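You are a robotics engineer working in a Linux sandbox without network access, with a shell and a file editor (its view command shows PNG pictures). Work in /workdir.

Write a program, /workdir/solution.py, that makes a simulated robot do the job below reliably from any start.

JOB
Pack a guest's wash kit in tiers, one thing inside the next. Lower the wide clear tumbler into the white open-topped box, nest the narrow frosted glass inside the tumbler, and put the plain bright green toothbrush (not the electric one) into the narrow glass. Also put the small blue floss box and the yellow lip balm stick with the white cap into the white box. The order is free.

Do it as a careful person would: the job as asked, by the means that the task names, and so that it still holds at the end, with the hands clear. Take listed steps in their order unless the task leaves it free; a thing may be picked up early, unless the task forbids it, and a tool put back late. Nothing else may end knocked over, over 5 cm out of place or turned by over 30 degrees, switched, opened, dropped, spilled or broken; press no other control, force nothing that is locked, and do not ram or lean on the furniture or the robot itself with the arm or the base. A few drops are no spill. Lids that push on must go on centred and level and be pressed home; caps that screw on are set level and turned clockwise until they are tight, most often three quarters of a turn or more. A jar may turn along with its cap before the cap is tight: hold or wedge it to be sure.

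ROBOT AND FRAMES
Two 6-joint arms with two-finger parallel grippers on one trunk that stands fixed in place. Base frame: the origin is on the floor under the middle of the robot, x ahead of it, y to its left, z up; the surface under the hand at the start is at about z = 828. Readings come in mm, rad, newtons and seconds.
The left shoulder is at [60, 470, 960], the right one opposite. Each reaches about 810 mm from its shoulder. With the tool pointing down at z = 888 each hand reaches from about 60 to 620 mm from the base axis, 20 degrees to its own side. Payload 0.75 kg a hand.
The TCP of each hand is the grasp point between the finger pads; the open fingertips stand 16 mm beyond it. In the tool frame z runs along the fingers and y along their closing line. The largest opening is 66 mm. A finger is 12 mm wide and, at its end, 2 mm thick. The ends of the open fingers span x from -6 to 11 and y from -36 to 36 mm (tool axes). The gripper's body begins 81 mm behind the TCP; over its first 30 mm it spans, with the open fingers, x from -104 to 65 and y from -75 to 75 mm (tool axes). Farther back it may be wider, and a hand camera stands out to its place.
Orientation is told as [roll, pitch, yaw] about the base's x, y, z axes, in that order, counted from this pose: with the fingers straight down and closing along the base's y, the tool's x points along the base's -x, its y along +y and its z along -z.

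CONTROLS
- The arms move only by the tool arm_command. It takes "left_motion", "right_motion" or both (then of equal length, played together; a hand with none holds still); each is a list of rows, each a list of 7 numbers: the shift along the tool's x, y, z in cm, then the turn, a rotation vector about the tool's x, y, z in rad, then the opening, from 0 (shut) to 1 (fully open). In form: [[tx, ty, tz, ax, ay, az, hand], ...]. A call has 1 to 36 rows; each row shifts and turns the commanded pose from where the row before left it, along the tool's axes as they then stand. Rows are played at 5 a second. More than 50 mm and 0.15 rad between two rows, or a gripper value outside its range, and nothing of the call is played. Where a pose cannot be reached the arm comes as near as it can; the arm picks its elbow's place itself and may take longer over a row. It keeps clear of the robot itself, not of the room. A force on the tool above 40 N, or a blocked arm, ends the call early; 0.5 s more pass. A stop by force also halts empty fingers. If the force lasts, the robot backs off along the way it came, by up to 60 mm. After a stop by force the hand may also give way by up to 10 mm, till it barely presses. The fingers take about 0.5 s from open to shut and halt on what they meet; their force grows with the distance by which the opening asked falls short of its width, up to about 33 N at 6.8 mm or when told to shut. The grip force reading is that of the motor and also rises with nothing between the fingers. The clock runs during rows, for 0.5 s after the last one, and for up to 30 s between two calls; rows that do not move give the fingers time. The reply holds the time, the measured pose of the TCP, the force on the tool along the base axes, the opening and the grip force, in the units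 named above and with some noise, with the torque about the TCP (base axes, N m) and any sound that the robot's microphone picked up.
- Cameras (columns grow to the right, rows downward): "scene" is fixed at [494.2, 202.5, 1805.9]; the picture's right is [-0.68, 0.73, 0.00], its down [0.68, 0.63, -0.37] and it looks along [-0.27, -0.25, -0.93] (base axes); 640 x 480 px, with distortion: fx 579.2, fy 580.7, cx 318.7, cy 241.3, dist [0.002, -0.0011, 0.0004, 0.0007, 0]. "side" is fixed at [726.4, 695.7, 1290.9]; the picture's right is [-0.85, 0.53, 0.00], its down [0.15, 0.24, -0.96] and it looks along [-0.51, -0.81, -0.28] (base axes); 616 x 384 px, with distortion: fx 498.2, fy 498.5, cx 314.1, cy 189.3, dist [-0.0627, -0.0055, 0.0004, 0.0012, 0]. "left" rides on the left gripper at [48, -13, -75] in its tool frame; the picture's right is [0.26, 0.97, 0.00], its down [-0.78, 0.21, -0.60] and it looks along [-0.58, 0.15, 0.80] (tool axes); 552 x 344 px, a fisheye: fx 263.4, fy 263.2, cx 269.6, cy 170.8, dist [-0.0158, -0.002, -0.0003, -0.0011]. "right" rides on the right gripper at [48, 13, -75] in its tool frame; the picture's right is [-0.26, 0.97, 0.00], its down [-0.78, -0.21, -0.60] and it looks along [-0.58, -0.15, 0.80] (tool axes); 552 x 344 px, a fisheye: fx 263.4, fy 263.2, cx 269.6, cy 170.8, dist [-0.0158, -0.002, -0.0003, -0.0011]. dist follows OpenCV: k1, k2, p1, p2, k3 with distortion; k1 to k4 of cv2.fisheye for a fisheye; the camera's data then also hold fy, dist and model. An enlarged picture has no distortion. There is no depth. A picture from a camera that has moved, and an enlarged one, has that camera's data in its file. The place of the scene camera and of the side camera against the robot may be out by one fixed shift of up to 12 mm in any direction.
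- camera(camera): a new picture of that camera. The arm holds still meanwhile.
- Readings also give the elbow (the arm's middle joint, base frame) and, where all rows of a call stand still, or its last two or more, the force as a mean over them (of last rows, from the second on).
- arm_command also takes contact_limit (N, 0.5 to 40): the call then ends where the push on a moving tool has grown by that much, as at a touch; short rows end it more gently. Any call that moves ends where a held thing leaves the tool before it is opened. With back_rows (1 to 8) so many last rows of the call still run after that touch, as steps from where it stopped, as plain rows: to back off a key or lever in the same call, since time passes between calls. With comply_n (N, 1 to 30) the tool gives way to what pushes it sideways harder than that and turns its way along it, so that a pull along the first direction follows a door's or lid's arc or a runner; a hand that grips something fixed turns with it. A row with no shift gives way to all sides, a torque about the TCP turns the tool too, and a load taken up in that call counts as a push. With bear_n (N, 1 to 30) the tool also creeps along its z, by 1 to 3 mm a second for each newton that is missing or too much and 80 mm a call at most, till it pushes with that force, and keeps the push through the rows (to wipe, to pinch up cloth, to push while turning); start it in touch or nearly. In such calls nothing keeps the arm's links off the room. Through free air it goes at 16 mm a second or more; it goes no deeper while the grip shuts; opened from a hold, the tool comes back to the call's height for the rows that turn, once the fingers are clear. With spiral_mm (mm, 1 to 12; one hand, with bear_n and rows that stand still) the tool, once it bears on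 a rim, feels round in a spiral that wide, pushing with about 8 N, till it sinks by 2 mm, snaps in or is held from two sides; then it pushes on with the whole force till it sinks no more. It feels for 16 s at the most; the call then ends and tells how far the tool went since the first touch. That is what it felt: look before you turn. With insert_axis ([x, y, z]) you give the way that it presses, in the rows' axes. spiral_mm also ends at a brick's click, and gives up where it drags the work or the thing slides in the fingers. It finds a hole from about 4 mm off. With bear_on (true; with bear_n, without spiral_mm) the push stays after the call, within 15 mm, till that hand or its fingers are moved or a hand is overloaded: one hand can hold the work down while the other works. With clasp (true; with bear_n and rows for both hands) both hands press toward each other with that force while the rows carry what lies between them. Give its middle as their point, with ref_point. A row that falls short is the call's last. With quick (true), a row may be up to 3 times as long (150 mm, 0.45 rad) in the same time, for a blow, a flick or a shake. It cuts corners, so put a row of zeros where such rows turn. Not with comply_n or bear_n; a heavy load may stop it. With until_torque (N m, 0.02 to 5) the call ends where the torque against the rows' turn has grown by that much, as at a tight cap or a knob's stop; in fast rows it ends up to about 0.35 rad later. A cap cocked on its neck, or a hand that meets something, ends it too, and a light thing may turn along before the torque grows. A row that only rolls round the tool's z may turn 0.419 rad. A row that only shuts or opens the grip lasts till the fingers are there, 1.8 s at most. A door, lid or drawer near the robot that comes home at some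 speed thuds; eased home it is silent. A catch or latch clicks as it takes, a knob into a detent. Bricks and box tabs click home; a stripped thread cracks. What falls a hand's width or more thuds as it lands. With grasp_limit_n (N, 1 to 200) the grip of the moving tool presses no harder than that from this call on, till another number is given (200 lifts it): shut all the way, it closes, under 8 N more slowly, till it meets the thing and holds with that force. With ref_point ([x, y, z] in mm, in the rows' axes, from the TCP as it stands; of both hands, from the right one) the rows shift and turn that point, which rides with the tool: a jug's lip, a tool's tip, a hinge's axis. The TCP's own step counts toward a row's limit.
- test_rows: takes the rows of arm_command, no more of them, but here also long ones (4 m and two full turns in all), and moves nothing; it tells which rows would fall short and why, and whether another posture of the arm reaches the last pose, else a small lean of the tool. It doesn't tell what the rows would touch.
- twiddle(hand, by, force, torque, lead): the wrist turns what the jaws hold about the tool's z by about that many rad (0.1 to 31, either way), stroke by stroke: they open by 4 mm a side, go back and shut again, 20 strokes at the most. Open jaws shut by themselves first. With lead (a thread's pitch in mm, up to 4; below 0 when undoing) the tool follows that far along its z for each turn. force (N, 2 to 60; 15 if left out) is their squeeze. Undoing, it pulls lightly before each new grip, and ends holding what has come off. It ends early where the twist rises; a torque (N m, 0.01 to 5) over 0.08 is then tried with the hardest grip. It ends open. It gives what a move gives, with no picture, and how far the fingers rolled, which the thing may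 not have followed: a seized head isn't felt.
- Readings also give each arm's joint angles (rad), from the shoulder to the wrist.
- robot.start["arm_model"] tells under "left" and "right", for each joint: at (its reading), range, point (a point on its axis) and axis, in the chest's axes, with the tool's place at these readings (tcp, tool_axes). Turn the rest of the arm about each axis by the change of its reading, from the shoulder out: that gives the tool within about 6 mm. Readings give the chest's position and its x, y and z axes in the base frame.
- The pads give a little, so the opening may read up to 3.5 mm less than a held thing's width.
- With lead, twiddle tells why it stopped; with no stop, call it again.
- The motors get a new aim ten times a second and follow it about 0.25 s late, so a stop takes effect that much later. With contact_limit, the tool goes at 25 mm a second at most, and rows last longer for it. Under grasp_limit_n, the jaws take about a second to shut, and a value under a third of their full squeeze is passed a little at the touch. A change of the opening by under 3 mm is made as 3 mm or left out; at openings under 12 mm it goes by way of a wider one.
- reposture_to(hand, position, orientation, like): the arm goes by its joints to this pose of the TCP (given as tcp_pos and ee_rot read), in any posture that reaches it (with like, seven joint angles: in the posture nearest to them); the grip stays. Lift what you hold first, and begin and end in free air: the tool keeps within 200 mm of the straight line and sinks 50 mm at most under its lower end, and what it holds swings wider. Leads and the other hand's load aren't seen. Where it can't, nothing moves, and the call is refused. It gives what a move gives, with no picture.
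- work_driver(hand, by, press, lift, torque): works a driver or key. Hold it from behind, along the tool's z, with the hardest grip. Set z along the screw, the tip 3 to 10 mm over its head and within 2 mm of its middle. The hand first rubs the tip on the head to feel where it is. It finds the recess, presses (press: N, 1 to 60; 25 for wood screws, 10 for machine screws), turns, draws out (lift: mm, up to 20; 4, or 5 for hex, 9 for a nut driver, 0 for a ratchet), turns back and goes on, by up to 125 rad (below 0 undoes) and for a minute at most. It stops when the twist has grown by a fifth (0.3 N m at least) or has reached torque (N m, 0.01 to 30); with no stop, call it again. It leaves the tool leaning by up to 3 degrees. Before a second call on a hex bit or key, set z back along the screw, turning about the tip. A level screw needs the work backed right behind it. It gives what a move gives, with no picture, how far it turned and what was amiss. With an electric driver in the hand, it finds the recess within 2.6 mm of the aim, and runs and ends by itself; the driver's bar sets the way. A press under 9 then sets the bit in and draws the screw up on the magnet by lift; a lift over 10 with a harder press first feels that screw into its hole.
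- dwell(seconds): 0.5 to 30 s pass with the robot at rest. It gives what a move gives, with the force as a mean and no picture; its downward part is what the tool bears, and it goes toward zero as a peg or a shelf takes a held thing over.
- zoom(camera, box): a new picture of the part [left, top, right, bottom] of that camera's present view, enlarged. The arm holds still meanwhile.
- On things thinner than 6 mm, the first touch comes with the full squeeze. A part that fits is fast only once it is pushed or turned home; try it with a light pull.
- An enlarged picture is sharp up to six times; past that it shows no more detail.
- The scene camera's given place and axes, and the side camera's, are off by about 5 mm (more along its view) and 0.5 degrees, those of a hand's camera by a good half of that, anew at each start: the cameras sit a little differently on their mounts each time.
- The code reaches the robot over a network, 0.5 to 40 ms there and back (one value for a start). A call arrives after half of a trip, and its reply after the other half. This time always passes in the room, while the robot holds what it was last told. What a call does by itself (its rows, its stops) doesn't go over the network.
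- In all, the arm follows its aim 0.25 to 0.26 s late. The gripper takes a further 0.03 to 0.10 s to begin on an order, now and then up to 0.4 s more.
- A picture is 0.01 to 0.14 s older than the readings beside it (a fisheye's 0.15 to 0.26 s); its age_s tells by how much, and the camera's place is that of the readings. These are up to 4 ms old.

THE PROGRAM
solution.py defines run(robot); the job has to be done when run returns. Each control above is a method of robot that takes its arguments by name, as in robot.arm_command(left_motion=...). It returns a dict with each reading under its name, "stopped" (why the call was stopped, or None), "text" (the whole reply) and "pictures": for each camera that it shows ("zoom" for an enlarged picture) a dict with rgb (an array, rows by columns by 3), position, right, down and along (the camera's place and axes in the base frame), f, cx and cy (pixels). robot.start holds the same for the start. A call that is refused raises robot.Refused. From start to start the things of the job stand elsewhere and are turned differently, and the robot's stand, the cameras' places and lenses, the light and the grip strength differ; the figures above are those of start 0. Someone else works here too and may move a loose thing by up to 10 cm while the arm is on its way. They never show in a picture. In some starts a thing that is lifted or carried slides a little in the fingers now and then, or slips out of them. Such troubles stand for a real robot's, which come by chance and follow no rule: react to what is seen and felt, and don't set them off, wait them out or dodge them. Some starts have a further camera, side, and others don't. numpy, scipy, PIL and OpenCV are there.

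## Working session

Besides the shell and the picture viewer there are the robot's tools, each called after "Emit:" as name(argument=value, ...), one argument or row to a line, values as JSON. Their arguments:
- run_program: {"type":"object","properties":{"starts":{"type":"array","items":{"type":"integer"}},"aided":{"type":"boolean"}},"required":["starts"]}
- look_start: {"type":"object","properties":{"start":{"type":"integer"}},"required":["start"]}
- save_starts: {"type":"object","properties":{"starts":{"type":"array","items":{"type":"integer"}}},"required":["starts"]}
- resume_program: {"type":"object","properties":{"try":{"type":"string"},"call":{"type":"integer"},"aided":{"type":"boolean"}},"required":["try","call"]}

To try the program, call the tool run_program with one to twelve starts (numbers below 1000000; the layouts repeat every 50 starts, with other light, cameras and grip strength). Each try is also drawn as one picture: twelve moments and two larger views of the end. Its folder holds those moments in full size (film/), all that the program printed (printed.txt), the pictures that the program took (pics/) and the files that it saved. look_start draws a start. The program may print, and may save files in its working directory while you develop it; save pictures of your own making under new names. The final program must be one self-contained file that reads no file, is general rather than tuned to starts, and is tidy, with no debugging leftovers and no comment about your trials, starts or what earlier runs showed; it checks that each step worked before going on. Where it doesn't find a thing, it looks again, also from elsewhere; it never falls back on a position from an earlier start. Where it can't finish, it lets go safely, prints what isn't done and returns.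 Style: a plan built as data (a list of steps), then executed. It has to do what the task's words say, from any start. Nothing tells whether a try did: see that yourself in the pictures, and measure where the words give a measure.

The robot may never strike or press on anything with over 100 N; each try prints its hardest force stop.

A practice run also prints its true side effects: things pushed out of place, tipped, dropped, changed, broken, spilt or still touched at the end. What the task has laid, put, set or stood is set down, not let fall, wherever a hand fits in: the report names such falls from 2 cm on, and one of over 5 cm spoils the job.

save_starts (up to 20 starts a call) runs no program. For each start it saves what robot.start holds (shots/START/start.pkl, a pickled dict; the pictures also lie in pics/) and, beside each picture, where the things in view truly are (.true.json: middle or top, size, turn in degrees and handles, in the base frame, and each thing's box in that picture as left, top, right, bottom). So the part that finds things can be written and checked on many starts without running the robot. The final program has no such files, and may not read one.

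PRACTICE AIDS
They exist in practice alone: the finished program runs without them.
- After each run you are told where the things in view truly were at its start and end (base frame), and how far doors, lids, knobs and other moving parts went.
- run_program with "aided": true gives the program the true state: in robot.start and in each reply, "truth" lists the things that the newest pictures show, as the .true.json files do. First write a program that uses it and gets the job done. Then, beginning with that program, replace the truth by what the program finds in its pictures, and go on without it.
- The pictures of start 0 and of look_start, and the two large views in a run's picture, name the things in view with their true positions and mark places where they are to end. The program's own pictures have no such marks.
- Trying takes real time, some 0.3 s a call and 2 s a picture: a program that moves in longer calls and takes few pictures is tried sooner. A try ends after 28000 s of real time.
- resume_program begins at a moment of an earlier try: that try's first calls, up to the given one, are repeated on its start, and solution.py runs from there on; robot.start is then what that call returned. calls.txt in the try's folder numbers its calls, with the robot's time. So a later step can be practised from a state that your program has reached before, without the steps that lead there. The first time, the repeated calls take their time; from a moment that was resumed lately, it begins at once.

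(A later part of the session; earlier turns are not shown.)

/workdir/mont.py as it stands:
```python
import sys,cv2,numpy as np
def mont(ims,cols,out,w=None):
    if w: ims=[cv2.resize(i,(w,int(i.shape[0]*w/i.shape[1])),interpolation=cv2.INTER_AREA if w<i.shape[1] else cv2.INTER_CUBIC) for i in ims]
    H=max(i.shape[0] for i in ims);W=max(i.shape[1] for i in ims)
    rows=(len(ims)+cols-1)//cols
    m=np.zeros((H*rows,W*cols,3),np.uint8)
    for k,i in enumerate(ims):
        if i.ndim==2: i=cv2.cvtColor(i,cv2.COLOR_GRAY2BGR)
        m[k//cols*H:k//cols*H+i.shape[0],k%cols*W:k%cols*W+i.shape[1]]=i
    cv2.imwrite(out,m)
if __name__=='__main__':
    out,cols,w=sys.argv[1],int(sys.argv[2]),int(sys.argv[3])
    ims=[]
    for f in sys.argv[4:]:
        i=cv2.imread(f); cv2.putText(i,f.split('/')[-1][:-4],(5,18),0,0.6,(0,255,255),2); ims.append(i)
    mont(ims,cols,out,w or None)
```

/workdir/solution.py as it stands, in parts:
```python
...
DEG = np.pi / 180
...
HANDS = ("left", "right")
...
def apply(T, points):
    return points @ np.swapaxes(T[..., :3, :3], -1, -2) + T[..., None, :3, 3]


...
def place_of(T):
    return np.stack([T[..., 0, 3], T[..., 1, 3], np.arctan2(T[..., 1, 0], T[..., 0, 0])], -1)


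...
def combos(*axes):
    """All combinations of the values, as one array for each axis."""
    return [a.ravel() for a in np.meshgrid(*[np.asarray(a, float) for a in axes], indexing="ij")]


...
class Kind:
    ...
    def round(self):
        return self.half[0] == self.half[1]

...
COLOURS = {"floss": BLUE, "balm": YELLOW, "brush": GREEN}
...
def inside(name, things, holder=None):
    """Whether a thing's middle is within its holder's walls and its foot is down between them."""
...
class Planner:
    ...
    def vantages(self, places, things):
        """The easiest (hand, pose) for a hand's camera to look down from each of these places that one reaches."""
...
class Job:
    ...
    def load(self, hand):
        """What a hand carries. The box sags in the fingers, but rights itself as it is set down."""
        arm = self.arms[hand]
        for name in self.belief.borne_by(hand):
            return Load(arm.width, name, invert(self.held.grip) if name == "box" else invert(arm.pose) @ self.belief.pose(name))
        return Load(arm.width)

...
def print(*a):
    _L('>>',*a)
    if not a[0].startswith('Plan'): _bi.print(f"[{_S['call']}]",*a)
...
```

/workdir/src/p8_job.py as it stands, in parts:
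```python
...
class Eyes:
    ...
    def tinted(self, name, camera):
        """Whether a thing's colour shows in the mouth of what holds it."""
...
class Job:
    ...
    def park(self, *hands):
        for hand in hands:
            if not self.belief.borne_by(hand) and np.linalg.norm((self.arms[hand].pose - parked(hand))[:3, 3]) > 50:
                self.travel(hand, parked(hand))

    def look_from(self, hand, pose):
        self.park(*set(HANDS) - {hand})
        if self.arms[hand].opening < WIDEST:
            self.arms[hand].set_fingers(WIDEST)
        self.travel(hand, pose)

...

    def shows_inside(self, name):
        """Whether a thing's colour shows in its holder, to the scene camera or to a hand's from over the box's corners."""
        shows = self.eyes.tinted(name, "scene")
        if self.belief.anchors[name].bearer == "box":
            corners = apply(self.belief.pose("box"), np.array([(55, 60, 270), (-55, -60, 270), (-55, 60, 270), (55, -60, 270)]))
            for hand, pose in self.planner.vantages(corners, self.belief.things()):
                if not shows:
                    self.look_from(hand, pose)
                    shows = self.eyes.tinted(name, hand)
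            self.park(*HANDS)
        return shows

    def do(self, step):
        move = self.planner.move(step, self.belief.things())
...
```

View /workdir/v/g4.png

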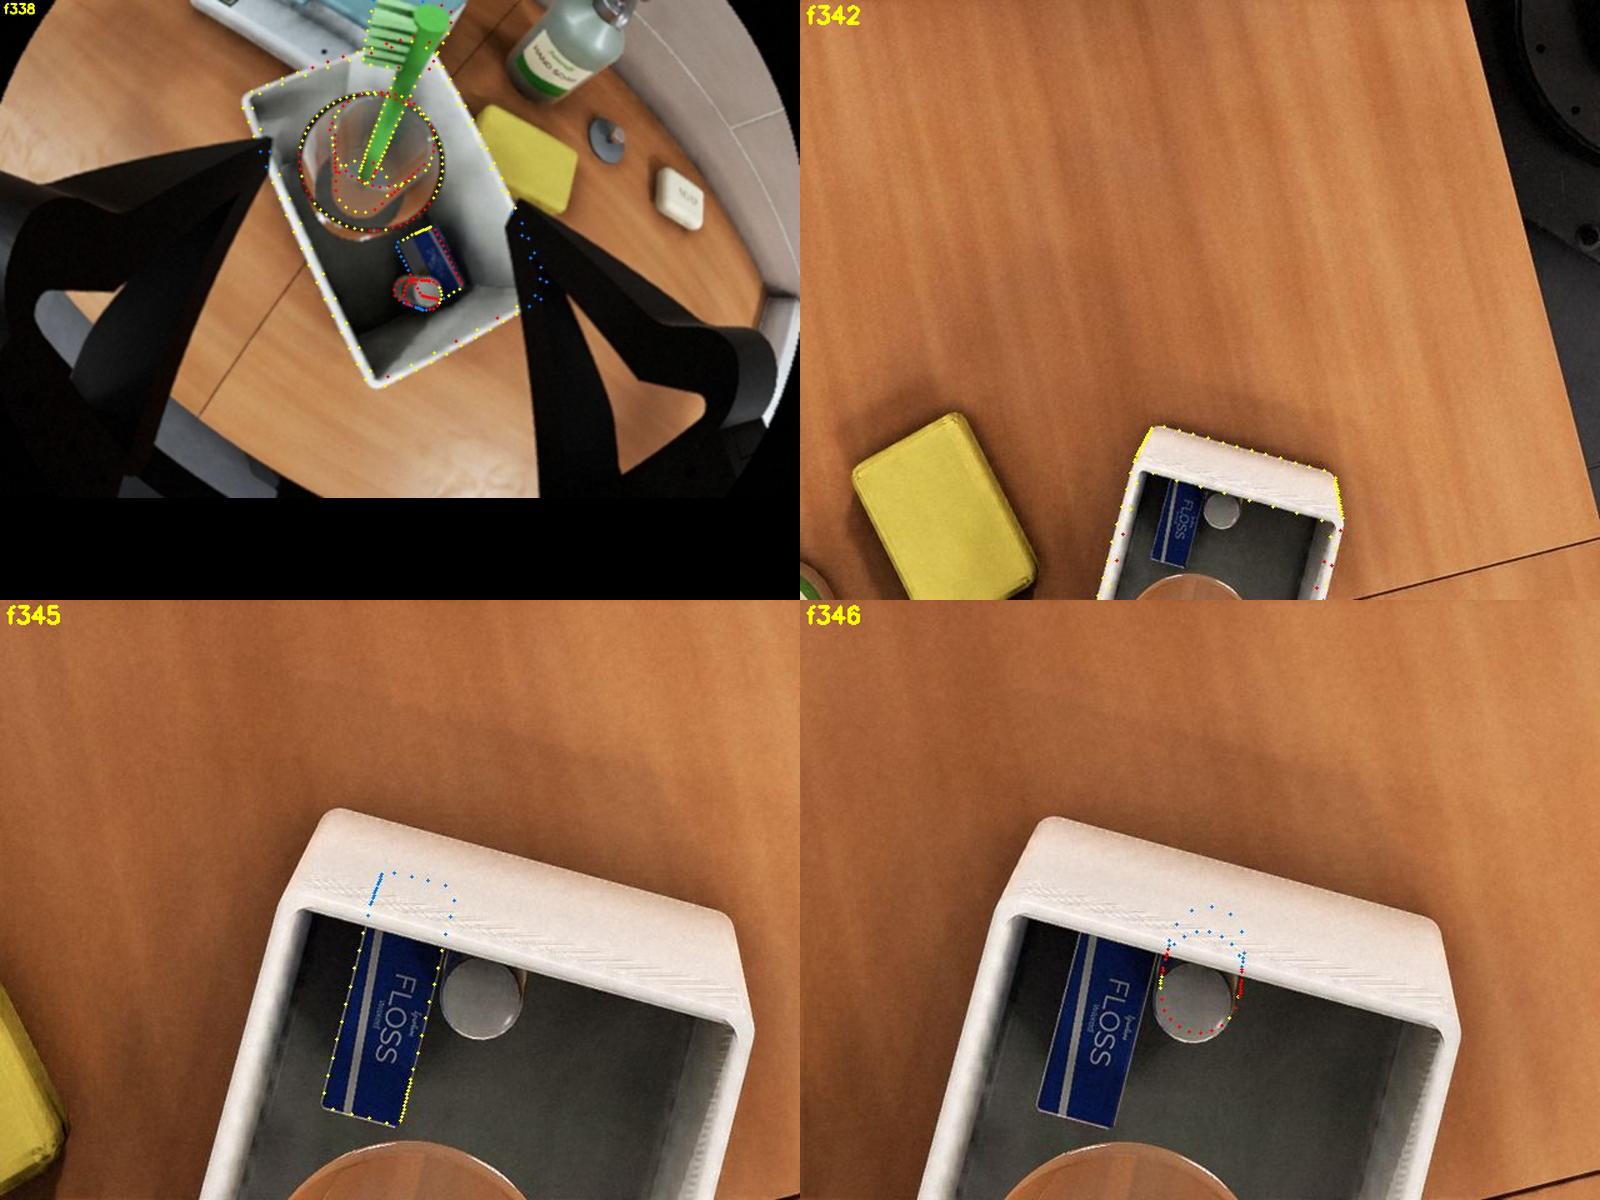

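```bash
cd /workdir && python3 - <<'EOF'
s=open('src/p8_job.py').read()
a=s.index('    def shows_inside(');b=s.index('    def do(')
s=s[:a]+'''    def shows_inside(self, name):
        """Whether a thing's colour shows in its holder, to the scene camera or to a hand's from over the box's corners."""
        shows, things = self.eyes.tinted(name, "scene"), self.belief.things()
        if name in COLOURS and inside(name, things):
            corners = np.stack(combos([-55, 55], [-60, 60], [350 if inside("brush", things) else 270]), 1)
            for hand, pose in self.planner.vantages(apply(things["box"], corners), things):
                if not shows:
                    self.look_from(hand, pose)
                    shows = self.eyes.tinted(name, hand)
            self.park(*HANDS)
        return shows

'''+s[b:]
open('src/p8_job.py','w').write(s)
EOF
python3 build.py dbg.py; python3 -c "import ast;ast.parse(open('solution.py').read())"; rm -rf src_027; cp -r src src_027
```

```text
(no output)
```

Emit:
run_program(
  starts=[86,87,88,89,112,113,114,115,116,118,119,120],
  aided=true,
)

```text
start 86: the program ran to its end; ended at 622 s after 428 calls; force stops 0; side effects: none; picture: runs/027_start86/film.png
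truly, at the start (base frame, mm): rinsing cup middle [355.0, 26.0, 874.0], turned 78.0 degrees; brush box middle [509.0, 43.0, 890.0], turned -163.0 degrees; toothbrush glass middle [590.0, -189.0, 881.0], turned 89.0 degrees; toothbrush middle [334.0, -70.0, 833.0], turned -90.0 degrees; floss box middle [336.0, 245.0, 853.0], turned -14.0 degrees; lip balm middle [380.0, -160.0, 856.0], turned -90.0 degrees; lip balm cap middle [380.0, -160.0, 881.0], turned -90.0 degrees; cleaning sponge middle [600.0, 190.0, 843.0]
truly, at the end (base frame, mm): rinsing cup middle [532.0, 48.0, 878.0], turned 108.0 degrees; brush box middle [511.0, 42.0, 890.0], turned -163.0 degrees; toothbrush glass middle [531.0, 48.0, 897.0], turned 99.0 degrees; toothbrush middle [520.0, 63.0, 942.0], turned 124.0 degrees; floss box middle [477.0, 6.0, 857.0], turned 17.0 degrees; lip balm middle [457.0, 23.0, 860.0], turned -103.0 degrees; ultraviolet box lid middle [634.0, 420.0, 885.0], turned to -0.0 degrees (shut 0.0, open 100.0); ultraviolet box middle [616.0, 420.0, 853.0], turned -90.0 degrees
truly, parts that move: ultraviolet box lid turns from 0 (shut) to 100 (open) degrees: -0 at the start, -0 to -0 on the way, -0 at the end; soap dispenser pump slides from 0 (shut) to 14 (open) mm: -0 at the start, -0 to -0 on the way, -0 at the end; ultraviolet box start button slides from 0 (shut) to 3 (open) mm: -0 at the start, -0 to -0 on the way, -0 at the end; battery tester test button slides from 0 (shut) to 3 (open) mm: -0 at the start, -0 to -0 on the way, -0 at the end; battery charger power switch turns from 0 (shut) to 12 (open) degrees: -0 at the start, -0 to -0 on the way, -0 at the end; middle vanity drawer slides from 0 (shut) to 350 (open) mm: 0 at the start, 0 to 0 on the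 way, 0 at the end; top vanity drawer slides from 0 (shut) to 350 (open) mm: 0 at the start, 0 to 0 on the way, 0 at the end; basin tap lever turns from 0 (shut) to 26 (open) degrees: -0 at the start, -0 to -0 on the way, -0 at the end
[428] The wash kit is packed.

start 87: the program ran to its end; ended at 836 s after 557 calls; force stops 0; side effects: none; picture: runs/027_start87/film.png
truly, at the start (base frame, mm): rinsing cup middle [503.0, 146.0, 874.0], turned 29.0 degrees; brush box middle [456.0, 11.0, 890.0], turned 4.0 degrees; toothbrush glass middle [531.0, -93.0, 881.0], turned -132.0 degrees; toothbrush middle [384.0, -70.0, 833.0], turned -90.0 degrees; floss box middle [390.0, 120.0, 853.0], turned -152.0 degrees; lip balm middle [430.0, -160.0, 856.0], turned -90.0 degrees; lip balm cap middle [430.0, -160.0, 881.0], turned -90.0 degrees
truly, at the end (base frame, mm): rinsing cup middle [415.0, 24.0, 878.0], turned -63.0 degrees; brush box middle [438.0, 32.0, 890.0], turned 14.0 degrees; toothbrush glass middle [414.0, 24.0, 897.0], turned -148.0 degrees; toothbrush middle [407.0, 41.0, 944.0], turned 106.0 degrees; floss box middle [486.0, 24.0, 857.0], turned 14.0 degrees; lip balm middle [494.0, 48.0, 860.0], turned 73.0 degrees
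truly, parts that move: ultraviolet box start button slides from 0 (shut) to 3 (open) mm: -0 at the start, -0 to -0 on the way, -0 at the end; soap dispenser pump slides from 0 (shut) to 14 (open) mm: -0 at the start, -0 to -0 on the way, -0 at the end; ultraviolet box lid turns from 0 (shut) to 100 (open) degrees: -0 at the start, -0 to -0 on the way, -0 at the end; battery charger power switch turns from 0 (shut) to 12 (open) degrees: -0 at the start, -0 to -0 on the way, -0 at the end; battery tester test button slides from 0 (shut) to 3 (open) mm: -0 at the start, -0 to -0 on the way, -0 at the end; middle vanity drawer slides from 0 (shut) to 350 (open) mm: 0 at the start, 0 to 0 on the way, 0 at the end; top vanity drawer slides from 0 (shut) to 350 (open) mm: 0 at the start, 0 to 0 on the way, 0 at the end
[557] The wash kit is packed.

start 88: the program ran to its end; ended at 706 s after 469 calls; force stops 0; side effects: brush box was pushed out of place; picture: runs/027_start88/film.png
truly, at the start (base frame, mm): rinsing cup middle [388.0, 148.0, 874.0], turned 160.0 degrees; brush box middle [578.0, 41.0, 890.0], turned -98.0 degrees; toothbrush glass middle [572.0, -86.0, 881.0], turned 24.0 degrees; toothbrush middle [334.0, -20.0, 833.0], turned -90.0 degrees; floss box middle [338.0, 271.0, 853.0], turned -83.0 degrees; lip balm middle [380.0, -110.0, 856.0], turned -90.0 degrees; lip balm cap middle [380.0, -110.0, 881.0], turned -90.0 degrees; cleaning sponge middle [600.0, 240.0, 843.0]; soap dispenser pump middle [688.0, 270.0, 988.0], slid to -0.0 (shut 0.0, open 14.0); ultraviolet box start button middle [563.0, 390.0, 861.0], slid to -0.0 (shut 0.0, open 3.0)
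truly, at the end (base frame, mm): rinsing cup middle [599.0, 61.0, 878.0], turned 92.0 degrees; brush box middle [600.0, 87.0, 890.0], turned -99.0 degrees; toothbrush glass middle [600.0, 59.0, 897.0], turned 44.0 degrees; toothbrush middle [606.0, 59.0, 946.0], turned 32.0 degrees; floss box middle [628.0, 122.0, 857.0], turned -101.0 degrees; lip balm middle [610.0, 131.0, 860.0], turned 43.0 degrees; ultraviolet box start button middle [563.0, 390.0, 861.0], slid to -0.0 (shut 0.0, open 3.0); ultraviolet box lid middle [634.0, 470.0, 885.0], turned to -0.0 degrees (shut 0.0, open 100.0); ultraviolet box middle [616.0, 470.0, 853.0], turned -90.0 degrees
truly, parts that move: soap dispenser pump slides from 0 (shut) to 14 (open) mm: -0 at the start, -0 to -0 on the way, -0 at the end; ultraviolet box start button slides from 0 (shut) to 3 (open) mm: -0 at the start, -0 to -0 on the way, -0 at the end; ultraviolet box lid turns from 0 (shut) to 100 (open) degrees: -0 at the start, -0 to -0 on the way, -0 at the end; basin tap lever turns from 0 (shut) to 26 (open) degrees: -0 at the start, -0 to -0 on the way, -0 at the end; battery charger power switch turns from 0 (shut) to 12 (open) degrees: -0 at the start, -0 to -0 on the way, -0 at the end; battery tester test button slides from 0 (shut) to 3 (open) mm: -0 at the start, -0 to -0 on the way, -0 at the end; middle vanity drawer slides from 0 (shut) to 350 (open) mm: 0 at the start, 0 to 0 on the way, 0 at the end; top vanity drawer slides from 0 (shut) to 350 (open) mm: 0 at the start, 0 to 0 on the way, 0 at the end
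[38] Trouble: the white box is not where it was
[469] The wash kit is packed.

start 89: the program ran to its end; ended at 635 s after 415 calls; force stops 0; side effects: none; picture: runs/027_start89/film.png
truly, at the start (base frame, mm): rinsing cup middle [400.0, 248.0, 874.0], turned -3.0 degrees; brush box middle [533.0, -59.0, 890.0], turned 157.0 degrees; toothbrush glass middle [615.0, -204.0, 881.0], turned 179.0 degrees; toothbrush middle [334.0, -70.0, 833.0], turned -90.0 degrees; floss box middle [409.0, 151.0, 853.0], turned -172.0 degrees; lip balm middle [380.0, -160.0, 856.0], turned -90.0 degrees; lip balm cap middle [380.0, -160.0, 881.0], turned -90.0 degrees; cleaning sponge middle [600.0, 190.0, 843.0]
truly, at the end (base frame, mm): rinsing cup middle [557.0, -67.0, 878.0], turned 36.0 degrees; brush box middle [531.0, -58.0, 890.0], turned 157.0 degrees; toothbrush glass middle [560.0, -65.0, 897.0], turned -156.0 degrees; toothbrush middle [554.0, -61.0, 946.0], turned 159.0 degrees; floss box middle [501.0, -20.0, 857.0], turned -23.0 degrees; lip balm middle [494.0, -39.0, 860.0], turned 114.0 degrees; ultraviolet box start button middle [563.0, 340.0, 861.0], slid to -0.0 (shut 0.0, open 3.0); ultraviolet box lid middle [634.0, 420.0, 885.0], turned to -0.0 degrees (shut 0.0, open 100.0); ultraviolet box middle [616.0, 420.0, 853.0], turned -90.0 degrees
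truly, parts that move: ultraviolet box start button slides from 0 (shut) to 3 (open) mm: -0 at the start, -0 to -0 on the way, -0 at the end; ultraviolet box lid turns from 0 (shut) to 100 (open) degrees: -0 at the start, -0 to -0 on the way, -0 at the end; soap dispenser pump slides from 0 (shut) to 14 (open) mm: -0 at the start, -0 to -0 on the way, -0 at the end; battery tester test button slides from 0 (shut) to 3 (open) mm: -0 at the start, -0 to -0 on the way, -0 at the end
[72] Trouble: the tumbler is not where it was
[415] The wash kit is packed.

start 112: the program ran to its end; ended at 693 s after 501 calls; force stops 0; side effects: none; picture: runs/027_start112/film.png
truly, at the start (base frame, mm): rinsing cup middle [356.0, -31.0, 874.0], turned -126.0 degrees; brush box middle [513.0, -63.0, 890.0], turned -61.0 degrees; toothbrush glass middle [561.0, -216.0, 881.0], turned 126.0 degrees; toothbrush middle [284.0, -120.0, 833.0], turned -90.0 degrees; floss box middle [285.0, 56.0, 853.0], turned 33.0 degrees; lip balm middle [330.0, -210.0, 856.0], turned -90.0 degrees; lip balm cap middle [330.0, -210.0, 881.0], turned -90.0 degrees; ultraviolet box lid middle [584.0, 370.0, 885.0], turned to -0.0 degrees (shut 0.0, open 100.0); battery tester test button middle [546.0, 566.0, 851.0], slid to -0.0 (shut 0.0, open 3.0); ultraviolet box start button middle [513.0, 290.0, 861.0], slid to -0.0 (shut 0.0, open 3.0); ultraviolet box middle [566.0, 370.0, 853.0], turned -90.0 degrees; rechargeable battery middle [530.0, 650.0, 853.0], turned -80.0 degrees; battery tester middle [580.0, 570.0, 848.0], turned -84.0 degrees; rechargeable battery middle [550.0, 685.0, 853.0], turned -80.0 degrees; soap dispenser pump middle [638.0, 170.0, 988.0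], slid to -0.0 (shut 0.0, open 14.0)
truly, at the end (base frame, mm): rinsing cup middle [508.0, -20.0, 878.0], turned 4.0 degrees; brush box middle [517.0, -43.0, 890.0], turned -69.0 degrees; toothbrush glass middle [510.0, -19.0, 897.0], turned 73.0 degrees; toothbrush middle [493.0, -25.0, 943.0], turned -168.0 degrees; floss box middle [548.0, -78.0, 855.0], turned 123.0 degrees; lip balm middle [526.0, -97.0, 857.0], turned -154.0 degrees; ultraviolet box start button middle [513.0, 290.0, 861.0], slid to -0.0 (shut 0.0, open 3.0); ultraviolet box lid middle [584.0, 370.0, 885.0], turned to -0.0 degrees (shut 0.0, open 100.0); rechargeable battery middle [530.0, 650.0, 853.0], turned -80.0 degrees; ultraviolet box middle [566.0, 370.0, 853.0], turned -90.0 degrees; battery tester middle [580.0, 570.0, 848.0], turned -84.0 degrees; rechargeable battery middle [550.0, 685.0, 853.0], turned -80.0 degrees; basin tap lever middle [675.0, -675.0, 1027.0], turned to -0.0 degrees (shut 0.0, open 26.0)
truly, parts that move: ultraviolet box lid turns from 0 (shut) to 100 (open) degrees: -0 at the start, -0 to -0 on the way, -0 at the end; battery tester test button slides from 0 (shut) to 3 (open) mm: -0 at the start, -0 to -0 on the way, -0 at the end; ultraviolet box start button slides from 0 (shut) to 3 (open) mm: -0 at the start, -0 to -0 on the way, -0 at the end; soap dispenser pump slides from 0 (shut) to 14 (open) mm: -0 at the start, -0 to -0 on the way, -0 at the end; basin tap lever turns from 0 (shut) to 26 (open) degrees: -0 at the start, -0 to -0 on the way, -0 at the end; battery charger power switch turns from 0 (shut) to 12 (open) degrees: -0 at the start, -0 to -0 on the way, -0 at the end
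[402] Trouble: the right hand does not get to its aim
[426] Trouble: the right arm stopped in row 4 (right hand): the held thing left the tool; the commanded pose is now the measured one
[437] Trouble: the toothbrush did not stay where it was put
[501] The wash kit is packed.

start 113: the program ran to its end; ended at 671 s after 457 calls; force stops 0; side effects: none; picture: runs/027_start113/film.png
truly, at the start (base frame, mm): rinsing cup middle [362.0, 247.0, 874.0], turned 10.0 degrees; brush box middle [567.0, -128.0, 890.0], turned 97.0 degrees; toothbrush glass middle [678.0, -170.0, 881.0], turned 154.0 degrees; toothbrush middle [384.0, -70.0, 833.0], turned -90.0 degrees; floss box middle [452.0, 86.0, 853.0], turned -33.0 degrees; lip balm middle [430.0, -160.0, 856.0], turned -90.0 degrees; lip balm cap middle [430.0, -160.0, 881.0], turned -90.0 degrees
truly, at the end (base frame, mm): rinsing cup middle [573.0, -154.0, 878.0], turned 100.0 degrees; brush box middle [566.0, -126.0, 890.0], turned 106.0 degrees; toothbrush glass middle [563.0, -149.0, 897.0], turned 129.0 degrees; toothbrush middle [565.0, -142.0, 946.0], turned 87.0 degrees; floss box middle [576.0, -80.0, 857.0], turned -75.0 degrees; lip balm middle [553.0, -74.0, 860.0], turned 18.0 degrees; ultraviolet box start button middle [613.0, 340.0, 861.0], slid to -0.0 (shut 0.0, open 3.0)
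truly, parts that move: ultraviolet box start button slides from 0 (shut) to 3 (open) mm: -0 at the start, -0 to -0 on the way, -0 at the end; soap dispenser pump slides from 0 (shut) to 14 (open) mm: -0 at the start, -0 to -0 on the way, -0 at the end; ultraviolet box lid turns from 0 (shut) to 100 (open) degrees: -0 at the start, -0 to -0 on the way, -0 at the end; middle vanity drawer slides from 0 (shut) to 350 (open) mm: 0 at the start, 0 to 0 on the way, 0 at the end; basin tap lever turns from 0 (shut) to 26 (open) degrees: -0 at the start, -0 to -0 on the way, -0 at the end; top vanity drawer slides from 0 (shut) to 350 (open) mm: 0 at the start, 0 to 0 on the way, 0 at the end
[457] The wash kit is packed.

start 114: the program ran to its end; ended at 533 s after 333 calls; force stops 0; side effects: none; picture: runs/027_start114/film.png
truly, at the start (base frame, mm): rinsing cup middle [400.0, 255.0, 874.0], turned 44.0 degrees; brush box middle [355.0, 82.0, 890.0], turned -21.0 degrees; toothbrush glass middle [590.0, -97.0, 881.0], turned -47.0 degrees; toothbrush middle [284.0, -20.0, 833.0], turned -90.0 degrees; floss box middle [251.0, 316.0, 853.0], turned 170.0 degrees; lip balm middle [330.0, -110.0, 856.0], turned -90.0 degrees; lip balm cap middle [330.0, -110.0, 881.0], turned -90.0 degrees; soap dispenser pump middle [638.0, 270.0, 988.0], slid to -0.0 (shut 0.0, open 14.0); ultraviolet box start button middle [513.0, 390.0, 861.0], slid to -0.0 (shut 0.0, open 3.0); cleaning sponge middle [550.0, 240.0, 843.0]
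truly, at the end (base frame, mm): rinsing cup middle [381.0, 74.0, 878.0], turned -98.0 degrees; brush box middle [355.0, 82.0, 890.0], turned -21.0 degrees; toothbrush glass middle [379.0, 76.0, 897.0], turned -23.0 degrees; toothbrush middle [396.0, 68.0, 944.0], turned -27.0 degrees; floss box middle [309.0, 76.0, 857.0], turned 158.0 degrees; lip balm middle [329.0, 94.0, 860.0], turned -81.0 degrees; ultraviolet box start button middle [513.0, 390.0, 861.0], slid to -0.0 (shut 0.0, open 3.0); ultraviolet box lid middle [584.0, 470.0, 885.0], turned to -0.0 degrees (shut 0.0, open 100.0); ultraviolet box middle [566.0, 470.0, 853.0], turned -90.0 degrees; basin tap lever middle [675.0, -575.0, 1027.0], turned to -0.0 degrees (shut 0.0, open 26.0); soap dispenser pump middle [638.0, 270.0, 988.0], slid to -0.0 (shut 0.0, open 14.0)
truly, parts that move: soap dispenser pump slides from 0 (shut) to 14 (open) mm: -0 at the start, -0 to -0 on the way, -0 at the end; ultraviolet box start button slides from 0 (shut) to 3 (open) mm: -0 at the start, -0 to -0 on the way, -0 at the end; ultraviolet box lid turns from 0 (shut) to 100 (open) degrees: -0 at the start, -0 to -0 on the way, -0 at the end; basin tap lever turns from 0 (shut) to 26 (open) degrees: -0 at the start, -0 to -0 on the way, -0 at the end; top vanity drawer slides from 0 (shut) to 350 (open) mm: 0 at the start, 0 to 0 on the way, 0 at the end; battery tester test button slides from 0 (shut) to 3 (open) mm: -0 at the start, -0 to -0 on the way, -0 at the end; middle vanity drawer slides from 0 (shut) to 350 (open) mm: 0 at the start, 0 to 0 on the way, 0 at the end
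[91] Trouble: the fingers missed the floss box
[333] The wash kit is packed.

start 115: the program ran to its end; ended at 586 s after 417 calls; force stops 0; side effects: none; picture: runs/027_start115/film.png
truly, at the start (base frame, mm): rinsing cup middle [304.0, 92.0, 874.0], turned 94.0 degrees; brush box middle [561.0, 38.0, 890.0], turned 4.0 degrees; toothbrush glass middle [434.0, -218.0, 881.0], turned -50.0 degrees; toothbrush middle [334.0, -70.0, 833.0], turned -90.0 degrees; floss box middle [314.0, 238.0, 853.0], turned -39.0 degrees; lip balm middle [380.0, -160.0, 856.0], turned -90.0 degrees; lip balm cap middle [380.0, -160.0, 881.0], turned -90.0 degrees
truly, at the end (base frame, mm): rinsing cup middle [585.0, 44.0, 878.0], turned 130.0 degrees; brush box middle [561.0, 40.0, 890.0], turned 6.0 degrees; toothbrush glass middle [585.0, 45.0, 897.0], turned -60.0 degrees; toothbrush middle [600.0, 54.0, 943.0], turned 35.0 degrees; floss box middle [520.0, 8.0, 857.0], turned 5.0 degrees; lip balm middle [508.0, 32.0, 860.0], turned 180.0 degrees; ultraviolet box start button middle [563.0, 340.0, 861.0], slid to -0.0 (shut 0.0, open 3.0); ultraviolet box lid middle [634.0, 420.0, 885.0], turned to -0.0 degrees (shut 0.0, open 100.0); ultraviolet box middle [616.0, 420.0, 853.0], turned -90.0 degrees
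truly, parts that move: ultraviolet box start button slides from 0 (shut) to 3 (open) mm: -0 at the start, -0 to -0 on the way, -0 at the end; ultraviolet box lid turns from 0 (shut) to 100 (open) degrees: -0 at the start, -0 to -0 on the way, -0 at the end; soap dispenser pump slides from 0 (shut) to 14 (open) mm: -0 at the start, -0 to -0 on the way, -0 at the end; battery charger power switch turns from 0 (shut) to 12 (open) degrees: -0 at the start, -0 to -0 on the way, -0 at the end; battery tester test button slides from 0 (shut) to 3 (open) mm: -0 at the start, -0 to -0 on the way, -0 at the end; top vanity drawer slides from 0 (shut) to 350 (open) mm: 0 at the start, 0 to 0 on the way, 0 at the end; middle vanity drawer slides from 0 (shut) to 350 (open) mm: 0 at the start, 0 to 0 on the way, 0 at the end
[417] The wash kit is packed.

start 116: the program ran to its end; ended at 673 s after 451 calls; force stops 0; side effects: none; picture: runs/027_start116/film.png
truly, at the start (base frame, mm): rinsing cup middle [490.0, 180.0, 874.0], turned -75.0 degrees; brush box middle [537.0, -50.0, 890.0], turned 157.0 degrees; toothbrush glass middle [474.0, -239.0, 881.0], turned -150.0 degrees; toothbrush middle [334.0, -120.0, 833.0], turned -90.0 degrees; floss box middle [288.0, 20.0, 853.0], turned 173.0 degrees; lip balm middle [380.0, -210.0, 856.0], turned -90.0 degrees; lip balm cap middle [380.0, -210.0, 881.0], turned -90.0 degrees; cleaning sponge middle [600.0, 140.0, 843.0]; soap dispenser pump middle [688.0, 170.0, 988.0], slid to -0.0 (shut 0.0, open 14.0)
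truly, at the end (base frame, mm): rinsing cup middle [554.0, -45.0, 878.0], turned -94.0 degrees; brush box middle [530.0, -33.0, 890.0], turned 158.0 degrees; toothbrush glass middle [552.0, -45.0, 897.0], turned 168.0 degrees; toothbrush middle [548.0, -40.0, 946.0], turned 159.0 degrees; floss box middle [480.0, -40.0, 857.0], turned -20.0 degrees; lip balm middle [479.0, -13.0, 860.0], turned -158.0 degrees; ultraviolet box start button middle [563.0, 290.0, 861.0], slid to -0.0 (shut 0.0, open 3.0); rechargeable battery middle [580.0, 650.0, 853.0], turned -80.0 degrees; ultraviolet box lid middle [634.0, 370.0, 885.0], turned to -0.0 degrees (shut 0.0, open 100.0); ultraviolet box middle [616.0, 370.0, 853.0], turned -90.0 degrees
truly, parts that move: soap dispenser pump slides from 0 (shut) to 14 (open) mm: -0 at the start, -0 to -0 on the way, -0 at the end; battery tester test button slides from 0 (shut) to 3 (open) mm: -0 at the start, -0 to -0 on the way, -0 at the end; ultraviolet box start button slides from 0 (shut) to 3 (open) mm: -0 at the start, -0 to -0 on the way, -0 at the end; ultraviolet box lid turns from 0 (shut) to 100 (open) degrees: -0 at the start, -0 to -0 on the way, -0 at the end; battery charger power switch turns from 0 (shut) to 12 (open) degrees: -0 at the start, -0 to -0 on the way, -0 at the end
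[451] The wash kit is packed.

start 118: the program ran to its end; ended at 669 s after 455 calls; force stops 0; side effects: none; picture: runs/027_start118/film.png
truly, at the start (base frame, mm): rinsing cup middle [357.0, 233.0, 874.0], turned 23.0 degrees; brush box middle [598.0, 45.0, 890.0], turned 80.0 degrees; toothbrush glass middle [533.0, -160.0, 881.0], turned 116.0 degrees; toothbrush middle [334.0, -70.0, 833.0], turned -90.0 degrees; floss box middle [335.0, 89.0, 853.0], turned 13.0 degrees; lip balm middle [380.0, -160.0, 856.0], turned -90.0 degrees; lip balm cap middle [380.0, -160.0, 881.0], turned -90.0 degrees
truly, at the end (base frame, mm): rinsing cup middle [582.0, 24.0, 878.0], turned 176.0 degrees; brush box middle [585.0, 51.0, 890.0], turned 81.0 degrees; toothbrush glass middle [580.0, 23.0, 897.0], turned -152.0 degrees; toothbrush middle [568.0, 16.0, 944.0], turned 141.0 degrees; floss box middle [611.0, 90.0, 857.0], turned 79.0 degrees; lip balm middle [588.0, 100.0, 860.0], turned 158.0 degrees; ultraviolet box start button middle [563.0, 340.0, 861.0], slid to -0.0 (shut 0.0, open 3.0); ultraviolet box lid middle [634.0, 420.0, 885.0], turned to -0.0 degrees (shut 0.0, open 100.0); ultraviolet box middle [616.0, 420.0, 853.0], turned -90.0 degrees
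truly, parts that move: ultraviolet box start button slides from 0 (shut) to 3 (open) mm: -0 at the start, -0 to -0 on the way, -0 at the end; ultraviolet box lid turns from 0 (shut) to 100 (open) degrees: -0 at the start, -0 to -0 on the way, -0 at the end; soap dispenser pump slides from 0 (shut) to 14 (open) mm: -0 at the start, -0 to -0 on the way, -0 at the end; battery charger power switch turns from 0 (shut) to 12 (open) degrees: -0 at the start, -0 to -0 on the way, -0 at the end; battery tester test button slides from 0 (shut) to 3 (open) mm: -0 at the start, -0 to -0 on the way, -0 at the end; top vanity drawer slides from 0 (shut) to 350 (open) mm: 0 at the start, 0 to 0 on the way, 0 at the end; middle vanity drawer slides from 0 (shut) to 350 (open) mm: 0 at the start, 0 to 0 on the way, 0 at the end
[391] Trouble: the toothbrush is not where it was
[455] The wash kit is packed.

start 119: the program ran to its end; ended at 614 s after 445 calls; force stops 0; side effects: none; picture: runs/027_start119/film.png
truly, at the start (base frame, mm): rinsing cup middle [425.0, 75.0, 874.0], turned -179.0 degrees; brush box middle [576.0, -20.0, 890.0], turned 1.0 degrees; toothbrush glass middle [483.0, -341.0, 881.0], turned 11.0 degrees; toothbrush middle [334.0, -120.0, 833.0], turned -90.0 degrees; floss box middle [326.0, 49.0, 853.0], turned 164.0 degrees; lip balm middle [380.0, -210.0, 856.0], turned -90.0 degrees; lip balm cap middle [380.0, -210.0, 881.0], turned -90.0 degrees; ultraviolet box lid middle [634.0, 370.0, 885.0], turned to -0.0 degrees (shut 0.0, open 100.0); battery tester test button middle [596.0, 566.0, 851.0], slid to -0.0 (shut 0.0, open 3.0); ultraviolet box start button middle [563.0, 290.0, 861.0], slid to -0.0 (shut 0.0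, open 3.0); ultraviolet box middle [616.0, 370.0, 853.0], turned -90.0 degrees; rechargeable battery middle [580.0, 650.0, 853.0], turned -80.0 degrees; battery tester middle [630.0, 570.0, 848.0], turned -84.0 degrees; rechargeable battery middle [600.0, 685.0, 853.0], turned -80.0 degrees; soap dispenser pump middle [688.0, 170.0, 988.0], slid to -0.0 (shut 0.0, open 14.0)
truly, at the end (base frame, mm): rinsing cup middle [592.0, -32.0, 878.0], turned 112.0 degrees; brush box middle [565.0, -31.0, 890.0], turned -6.0 degrees; toothbrush glass middle [594.0, -30.0, 897.0], turned -23.0 degrees; toothbrush middle [579.0, -21.0, 943.0], turned 141.0 degrees; floss box middle [527.0, -3.0, 857.0], turned 174.0 degrees; lip balm middle [517.0, -21.0, 860.0], turned 101.0 degrees; battery tester test button middle [596.0, 566.0, 851.0], slid to -0.0 (shut 0.0, open 3.0); ultraviolet box start button middle [563.0, 290.0, 861.0], slid to -0.0 (shut 0.0, open 3.0); rechargeable battery middle [580.0, 650.0, 853.0], turned -80.0 degrees; ultraviolet box lid middle [634.0, 370.0, 885.0], turned to -0.0 degrees (shut 0.0, open 100.0); ultraviolet box middle [616.0, 370.0, 853.0], turned -90.0 degrees
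truly, parts that move: ultraviolet box lid turns from 0 (shut) to 100 (open) degrees: -0 at the start, -0 to -0 on the way, -0 at the end; battery tester test button slides from 0 (shut) to 3 (open) mm: -0 at the start, -0 to -0 on the way, -0 at the end; ultraviolet box start button slides from 0 (shut) to 3 (open) mm: -0 at the start, -0 to -0 on the way, -0 at the end; soap dispenser pump slides from 0 (shut) to 14 (open) mm: -0 at the start, -0 to -0 on the way, -0 at the end; top vanity drawer slides from 0 (shut) to 350 (open) mm: 0 at the start, 0 to 0 on the way, 0 at the end; basin tap lever turns from 0 (shut) to 26 (open) degrees: -0 at the start, -0 to -0 on the way, -0 at the end; middle vanity drawer slides from 0 (shut) to 350 (open) mm: 0 at the start, 0 to 0 on the way, 0 at the end
[445] The wash kit is packed.

start 120: the program ran to its end; ended at 685 s after 428 calls; force stops 0; side effects: brush box was pushed out of place; picture: runs/027_start120/film.png
truly, at the start (base frame, mm): rinsing cup middle [438.0, 263.0, 874.0], turned -123.0 degrees; brush box middle [569.0, -72.0, 890.0], turned -143.0 degrees; toothbrush glass middle [546.0, -199.0, 881.0], turned -80.0 degrees; toothbrush middle [334.0, -20.0, 833.0], turned -90.0 degrees; floss box middle [313.0, 155.0, 853.0], turned -45.0 degrees; lip balm middle [380.0, -110.0, 856.0], turned -90.0 degrees; lip balm cap middle [380.0, -110.0, 881.0], turned -90.0 degrees
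truly, at the end (base frame, mm): rinsing cup middle [647.0, -114.0, 878.0], turned -137.0 degrees; brush box middle [623.0, -127.0, 890.0], turned -154.0 degrees; toothbrush glass middle [648.0, -112.0, 897.0], turned 9.0 degrees; toothbrush middle [634.0, -109.0, 944.0], turned 91.0 degrees; floss box middle [575.0, -126.0, 857.0], turned 29.0 degrees; lip balm middle [579.0, -146.0, 860.0], turned -151.0 degrees; ultraviolet box start button middle [563.0, 390.0, 861.0], slid to -0.0 (shut 0.0, open 3.0); ultraviolet box lid middle [634.0, 470.0, 885.0], turned to -0.0 degrees (shut 0.0, open 100.0); ultraviolet box middle [616.0, 470.0, 853.0], turned -90.0 degrees; basin tap lever middle [725.0, -575.0, 1027.0], turned to -0.0 degrees (shut 0.0, open 26.0)
truly, parts that move: ultraviolet box start button slides from 0 (shut) to 3 (open) mm: -0 at the start, -0 to -0 on the way, -0 at the end; ultraviolet box lid turns from 0 (shut) to 100 (open) degrees: -0 at the start, -0 to -0 on the way, -0 at the end; battery tester test button slides from 0 (shut) to 3 (open) mm: -0 at the start, -0 to -0 on the way, -0 at the end; basin tap lever turns from 0 (shut) to 26 (open) degrees: -0 at the start, -0 to -0 on the way, -0 at the end; soap dispenser pump slides from 0 (shut) to 14 (open) mm: -0 at the start, -0 to -0 on the way, -0 at the end; top vanity drawer slides from 0 (shut) to 350 (open) mm: 0 at the start, 0 to 0 on the way, 0 at the end; middle vanity drawer slides from 0 (shut) to 350 (open) mm: 0 at the start, 0 to 0 on the way, 0 at the end
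[38] Trouble: the white box is not where it was
[428] The wash kit is packed.
```

```bash
cd /workdir && for r in 027_start88 027_start120 025_start85 018_start50 018_start60; do echo == $r; grep -E 'PICK box|LETGO box|Trouble|STOP|TEXT|force' runs/$r/log.txt | cut -c1-170; done; ls runs/027_start88 | grep -v jpg; ls runs/027_start88/film
```

```text
== 027_start88
[26 53s]   force [-27.4, -13.4, -17.5] bend 0.583
[30 62s] PICK box left lean 40 cost 4.6 from [581.1  38.6 828. ] to [460. 280. 828.]
[38 101s] >> Trouble: the white box is not where it was
[41 108s] PICK box left lean 40 cost 7.0 from [616.5  78.7 828. ] to [460. 280. 828.]
[70 173s] LETGO box [461.  278.8 835.2]
[380 584s] PICK box left lean 40 cost 4.7 from [461.5 280.2 828. ] to [601.1  85.8 828. ]
[411 618s] LETGO box [609.2  86.5 819.4]
== 027_start120
[17 33s]   force [-27.1, 13.5, -16.2] bend 0.623
[38 103s] >> Trouble: the white box is not where it was
[42 110s] PICK box right lean 50 cost 25.2 from [ 649.1 -114.7  828. ] to [ 360. -200.  828.]
[71 179s] LETGO box [ 363.3 -196.6  829.8]
[327 552s] PICK box right lean 40 cost 6.9 from [ 363.  -199.3  828. ] to [ 621.  -127.8  828. ]
[352 583s] LETGO box [ 625.8 -128.4  827.2]
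== 025_start85
[31 62s] PICK box right lean 40 cost 14.3 from [604.7 -10.1 828. ] to [ 460. -240.  828.]
[38 101s]   force [-24.7, -22.3, -5.4] bend 0.63
[40 101s] >> Trouble: the white box is not where it was
[44 108s] PICK box right lean 40 cost 4.0 from [583.4 -91.1 828. ] to [ 460. -240.  828.]
[77 149s] LETGO box [ 461.9 -236.6  828.1]
[214 309s] TEXT heard: thud
[215 311s] >> Trouble: dropped
[275 390s] PICK box right lean 40 cost 4.1 from [ 460.4 -237.8  828. ] to [582.4 -88.1 828. ]
[303 419s] LETGO box [588.5 -96.2 824.3]
== 018_start50
[64 135s] PICK box left lean 30 cost 1.8 from [498.1  61.4 828. ] to [420. 240. 828.]
[71 144s] >> Trouble: the white box is not where it was
== 018_start60
[18 33s]   force [-27.0, 14.4, -16.4] bend 0.623
[61 135s] PICK box right lean 40 cost 4.4 from [574.  -46.5 828. ] to [ 520. -240.  828.]
[67 143s] >> Trouble: the white box is not where it was
[70 150s] PICK box left lean 40 cost 4.0 from [570.2  44.3 828. ] to [420. 240. 828.]
[104 218s] LETGO box [421.3 237.  830.8]
[387 605s] PICK box left lean 40 cost 4.1 from [421.7 238.4 828. ] to [568.3  46.6 828. ]
[415 635s] LETGO box [571.   42.7 827.6]
calls.txt
film
film.png
log.txt
pics
plan030.pkl
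plan041.pkl
printed.txt
solution.py
00_0s.png
01_37s.png
02_108s.png
03_169s.png
04_220s.png
05_283s.png
06_336s.png
07_429s.png
08_526s.png
09_612s.png
10_664s.png
11_706s.png
```

```bash
cd /workdir && for r in 027_start88 027_start120 025_start85; do echo == $r; awk -F'[][ ]' '$2>=24 && $2<=50' runs/$r/log.txt | cut -c1-170; done
```

```text
== 027_start88
[25 48s]   fit r box:0.7/0.95 tum:0.6/0.89 gla:1.0/0.57 flo:1.0/0.91 bal:1.0/0.88 bru:1.0/0.98 jump 4.7 
[26 53s]   force [-27.4, -13.4, -17.5] bend 0.583
[27 53s]   fit r box:0.7/0.95 tum:1.0/0.42? flo:1.0/0.74 bal:1.0/0.65 bru:1.0/0.97 jump 1.9 
[29 59s]   fit r tum:0.3/0.50? gla:0.6/0.28! bal:1.0/0.86 bru:0.9/0.98 jump 2.2 
[30 62s] >> Plan: bring the white box within reach; put the tumbler into the white box; move the floss box to where it is easier to take; put the floss box into the white
[30 62s] PICK box left lean 40 cost 4.6 from [581.1  38.6 828. ] to [460. 280. 828.]
[32 93s]   fingers 25 -> 25.2
[34 99s]   fit l box:0.3/1.00 jump 1.0 
[35 99s]   fit s box:0.9/0.89 jump 0.5 
[37 101s]   fit l box:0.4/0.03? jump 0.0 
[38 101s]   fit s box:0.8/0.00! jump 0.0 
[38 101s]   fit s box:0.9/0.08! jump 0.0 
[38 101s] >> Trouble: the white box is not where it was
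[41 108s]   fit s box:0.7/1.00 jump 1.3 
[41 108s] >> Plan: bring the white box within reach; put the tumbler into the white box; move the floss box to where it is easier to take; put the floss box into the whit
[41 108s] PICK box left lean 40 cost 7.0 from [616.5  78.7 828. ] to [460. 280. 828.]
[43 141s]   fingers 25 -> 25.2
[45 147s]   fit l box:0.3/1.00 jump 0.4 
[46 147s]   fit s box:0.7/0.85 jump 0.1 
[48 149s]   fit l box:0.4/0.85 jump 0.7 
[49 149s]   fit s box:0.6/0.83 jump 0.1 
== 027_start120
[25 50s]   fit r box:1.0/0.93 tum:0.6/0.66 gla:1.0/0.42? flo:1.0/0.85 bal:1.0/0.88 bru:1.0/0.98 jump 3.3 
[27 56s]   fit r box:0.8/0.96 tum:1.0/0.32! gla:1.0/0.95 flo:1.0/0.91 bal:1.0/0.71 bru:0.9/0.96 jump 1.0 
[29 61s]   fit r gla:0.4/0.53? flo:0.5/0.77 bal:1.0/0.84 bru:0.9/0.98 jump 1.9 
[30 64s] >> Plan: set the narrow glass aside; set the lip balm aside; bring the white box within reach; move the tumbler to where it is easier to take; put the tumbler in
[30 64s] PICK glass right lean 20 cost 2.7 from [ 545.8 -200.   828. ] to [ 560. -220.  828.]
[32 95s]   fingers 66.0 -> 66.0
[34 100s]   fit r box:0.9/1.00 tum:0.5/0.25! gla:0.8/0.88 flo:1.0/0.87 bru:0.5/0.81 jump 0.9 
[35 100s]   fit s tum:1.0/1.00 jump 0.2 
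[37 103s]   fit r box:0.8/0.00! gla:1.0/0.78 flo:0.5/0.68 bal:0.3/0.92? bru:0.5/0.62 jump 1.3 
[38 103s]   fit s box:1.0/0.00! jump 0.0 
[38 103s]   fit s box:1.0/0.14! jump 0.0 
[38 103s] >> Trouble: the white box is not where it was
[42 110s]   fit s box:1.0/1.00 jump 0.9 
[42 110s] >> Plan: bring the white box within reach; move the tumbler to where it is easier to take; put the tumbler into the white box; move the floss box to where it is
[42 110s] PICK box right lean 50 cost 25.2 from [ 649.1 -114.7  828. ] to [ 360. -200.  828.]
[44 143s]   fingers 25 -> 24.6
[46 149s]   fit r box:0.4/0.97 jump 0.8 
[47 149s]   fit s box:0.8/0.95 jump 0.1 
[49 152s]   fit r box:0.4/0.53? jump 0.0 
[50 152s]   fit s box:0.7/0.85 jump 0.2 
== 025_start85
[24 43s]   fit r box:1.0/0.91 gla:0.9/0.58 flo:0.5/0.79 bal:1.0/0.94 bru:1.0/0.95 jump 20.1 
[26 48s]   fit r box:1.0/0.96 tum:1.0/0.97 gla:1.0/0.39? flo:1.0/0.93 bru:1.0/0.92 jump 1.9 
[28 54s]   fit r box:0.6/0.98 tum:0.6/0.76 gla:1.0/0.88 flo:1.0/0.78 bal:1.0/0.77 bru:1.0/0.93 jump 4.0 
[30 59s]   fit r tum:0.3/0.85 gla:0.8/0.36? flo:1.0/0.80 bal:0.5/0.65 bru:0.8/1.00 jump 0.6 
[31 62s] >> Plan: bring the white box within reach; put the tumbler into the white box; put the floss box into the white box; put the lip balm into the white box; put the
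[31 62s] PICK box right lean 40 cost 14.3 from [604.7 -10.1 828. ] to [ 460. -240.  828.]
[33 62s]   fit s tum:1.0/0.73 jump 0.2 
[34 93s]   fingers 25 -> 25.2
[36 99s]   fit r box:0.4/0.95 gla:1.0/0.95 jump 1.1 
[37 99s]   fit s box:1.0/1.00 jump 0.7 
[38 101s]   force [-24.7, -22.3, -5.4] bend 0.63
[39 101s]   fit r box:0.4/0.03? gla:0.7/0.59 jump 0.8 
[40 101s]   fit s box:0.9/0.02! jump 0.0 
[40 101s]   fit s box:1.0/0.03! jump 0.0 
[40 101s] >> Trouble: the white box is not where it was
[43 108s]   fit s tum:1.0/0.73 jump 0.2 
[44 108s]   fit s box:1.0/0.98 jump 0.6 
[44 108s] >> Plan: bring the white box within reach; put the tumbler into the white box; put the floss box into the white box; put the lip balm into the white box; put th
[44 108s] PICK box right lean 40 cost 4.0 from [583.4 -91.1 828. ] to [ 460. -240.  828.]
[46 108s]   fit s tum:1.0/0.72 jump 0.1 
[47 118s]   fingers 25 -> 25.2
[49 125s]   fit r box:0.5/0.98 tum:0.8/0.34? jump 0.8 
[50 125s]   fit s box:1.0/0.99 jump 0.1 
```

```bash
cd /workdir && printf 'def run(robot):\n    robot.camera(camera="scene")\n' > solution.py && cat > t31.py <<'EOF'
from dev import *
for r in ['027_start88','027_start120','025_start85','018_start50','018_start60']:
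    for f in sorted(glob.glob(f'runs/{r}/plan*.pkl')):
        d=pickle.load(open(f,'rb')); p=place_of(d['things']['box']); print(f,p[:2].round(),round(p[2]/DEG))
EOF
python3 t31.py
```

```text
runs/027_start88/plan030.pkl [581.  39.] 82
runs/027_start88/plan041.pkl [617.  79.] 81
runs/027_start120/plan030.pkl [569. -73.] 36
runs/027_start120/plan042.pkl [ 649. -115.] 36
runs/025_start85/plan031.pkl [605. -10.] 91
runs/025_start85/plan044.pkl [583. -91.] 91
runs/025_start85/plan231.pkl [ 461. -238.] 75
runs/018_start50/plan031.pkl [497.  63.] 177
runs/018_start50/plan074.pkl [420. 101.] 177
runs/018_start60/plan031.pkl [574. -45.] 25
runs/018_start60/plan070.pkl [570.  44.] 25
```

Emit:
resume_program(
  try="027_start88",
  call=41,
  aided=true,
)

```text
start 88: the program ran to its end; ended at 110 s after 1 calls; force stops 0; side effects: none; picture: runs/028_start88/film.png
truly, at the start (base frame, mm): rinsing cup middle [388.0, 148.0, 874.0], turned 160.0 degrees; brush box middle [578.0, 41.0, 890.0], turned -98.0 degrees; toothbrush glass middle [572.0, -86.0, 881.0], turned 24.0 degrees; toothbrush middle [334.0, -20.0, 833.0], turned -90.0 degrees; floss box middle [338.0, 271.0, 853.0], turned -83.0 degrees; lip balm middle [380.0, -110.0, 856.0], turned -90.0 degrees; lip balm cap middle [380.0, -110.0, 881.0], turned -90.0 degrees; cleaning sponge middle [600.0, 240.0, 843.0]; soap dispenser pump middle [688.0, 270.0, 988.0], slid to -0.0 (shut 0.0, open 14.0); ultraviolet box start button middle [563.0, 390.0, 861.0], slid to -0.0 (shut 0.0, open 3.0)
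truly, at the end (base frame, mm): rinsing cup middle [388.0, 148.0, 874.0], turned 160.0 degrees; brush box middle [614.0, 81.0, 890.0], turned -99.0 degrees; toothbrush glass middle [572.0, -86.0, 881.0], turned 24.0 degrees; toothbrush middle [334.0, -20.0, 833.0], turned -90.0 degrees; floss box middle [338.0, 271.0, 853.0], turned -83.0 degrees; lip balm middle [380.0, -110.0, 856.0], turned -90.0 degrees; ultraviolet box start button middle [563.0, 390.0, 861.0], slid to -0.0 (shut 0.0, open 3.0); ultraviolet box lid middle [634.0, 470.0, 885.0], turned to -0.0 degrees (shut 0.0, open 100.0); ultraviolet box middle [616.0, 470.0, 853.0], turned -90.0 degrees
truly, parts that move: soap dispenser pump slides from 0 (shut) to 14 (open) mm: -0 at the start, -0 to -0 on the way, -0 at the end; ultraviolet box start button slides from 0 (shut) to 3 (open) mm: -0 at the start, -0 to -0 on the way, -0 at the end; ultraviolet box lid turns from 0 (shut) to 100 (open) degrees: -0 at the start, -0 to -0 on the way, -0 at the end
```

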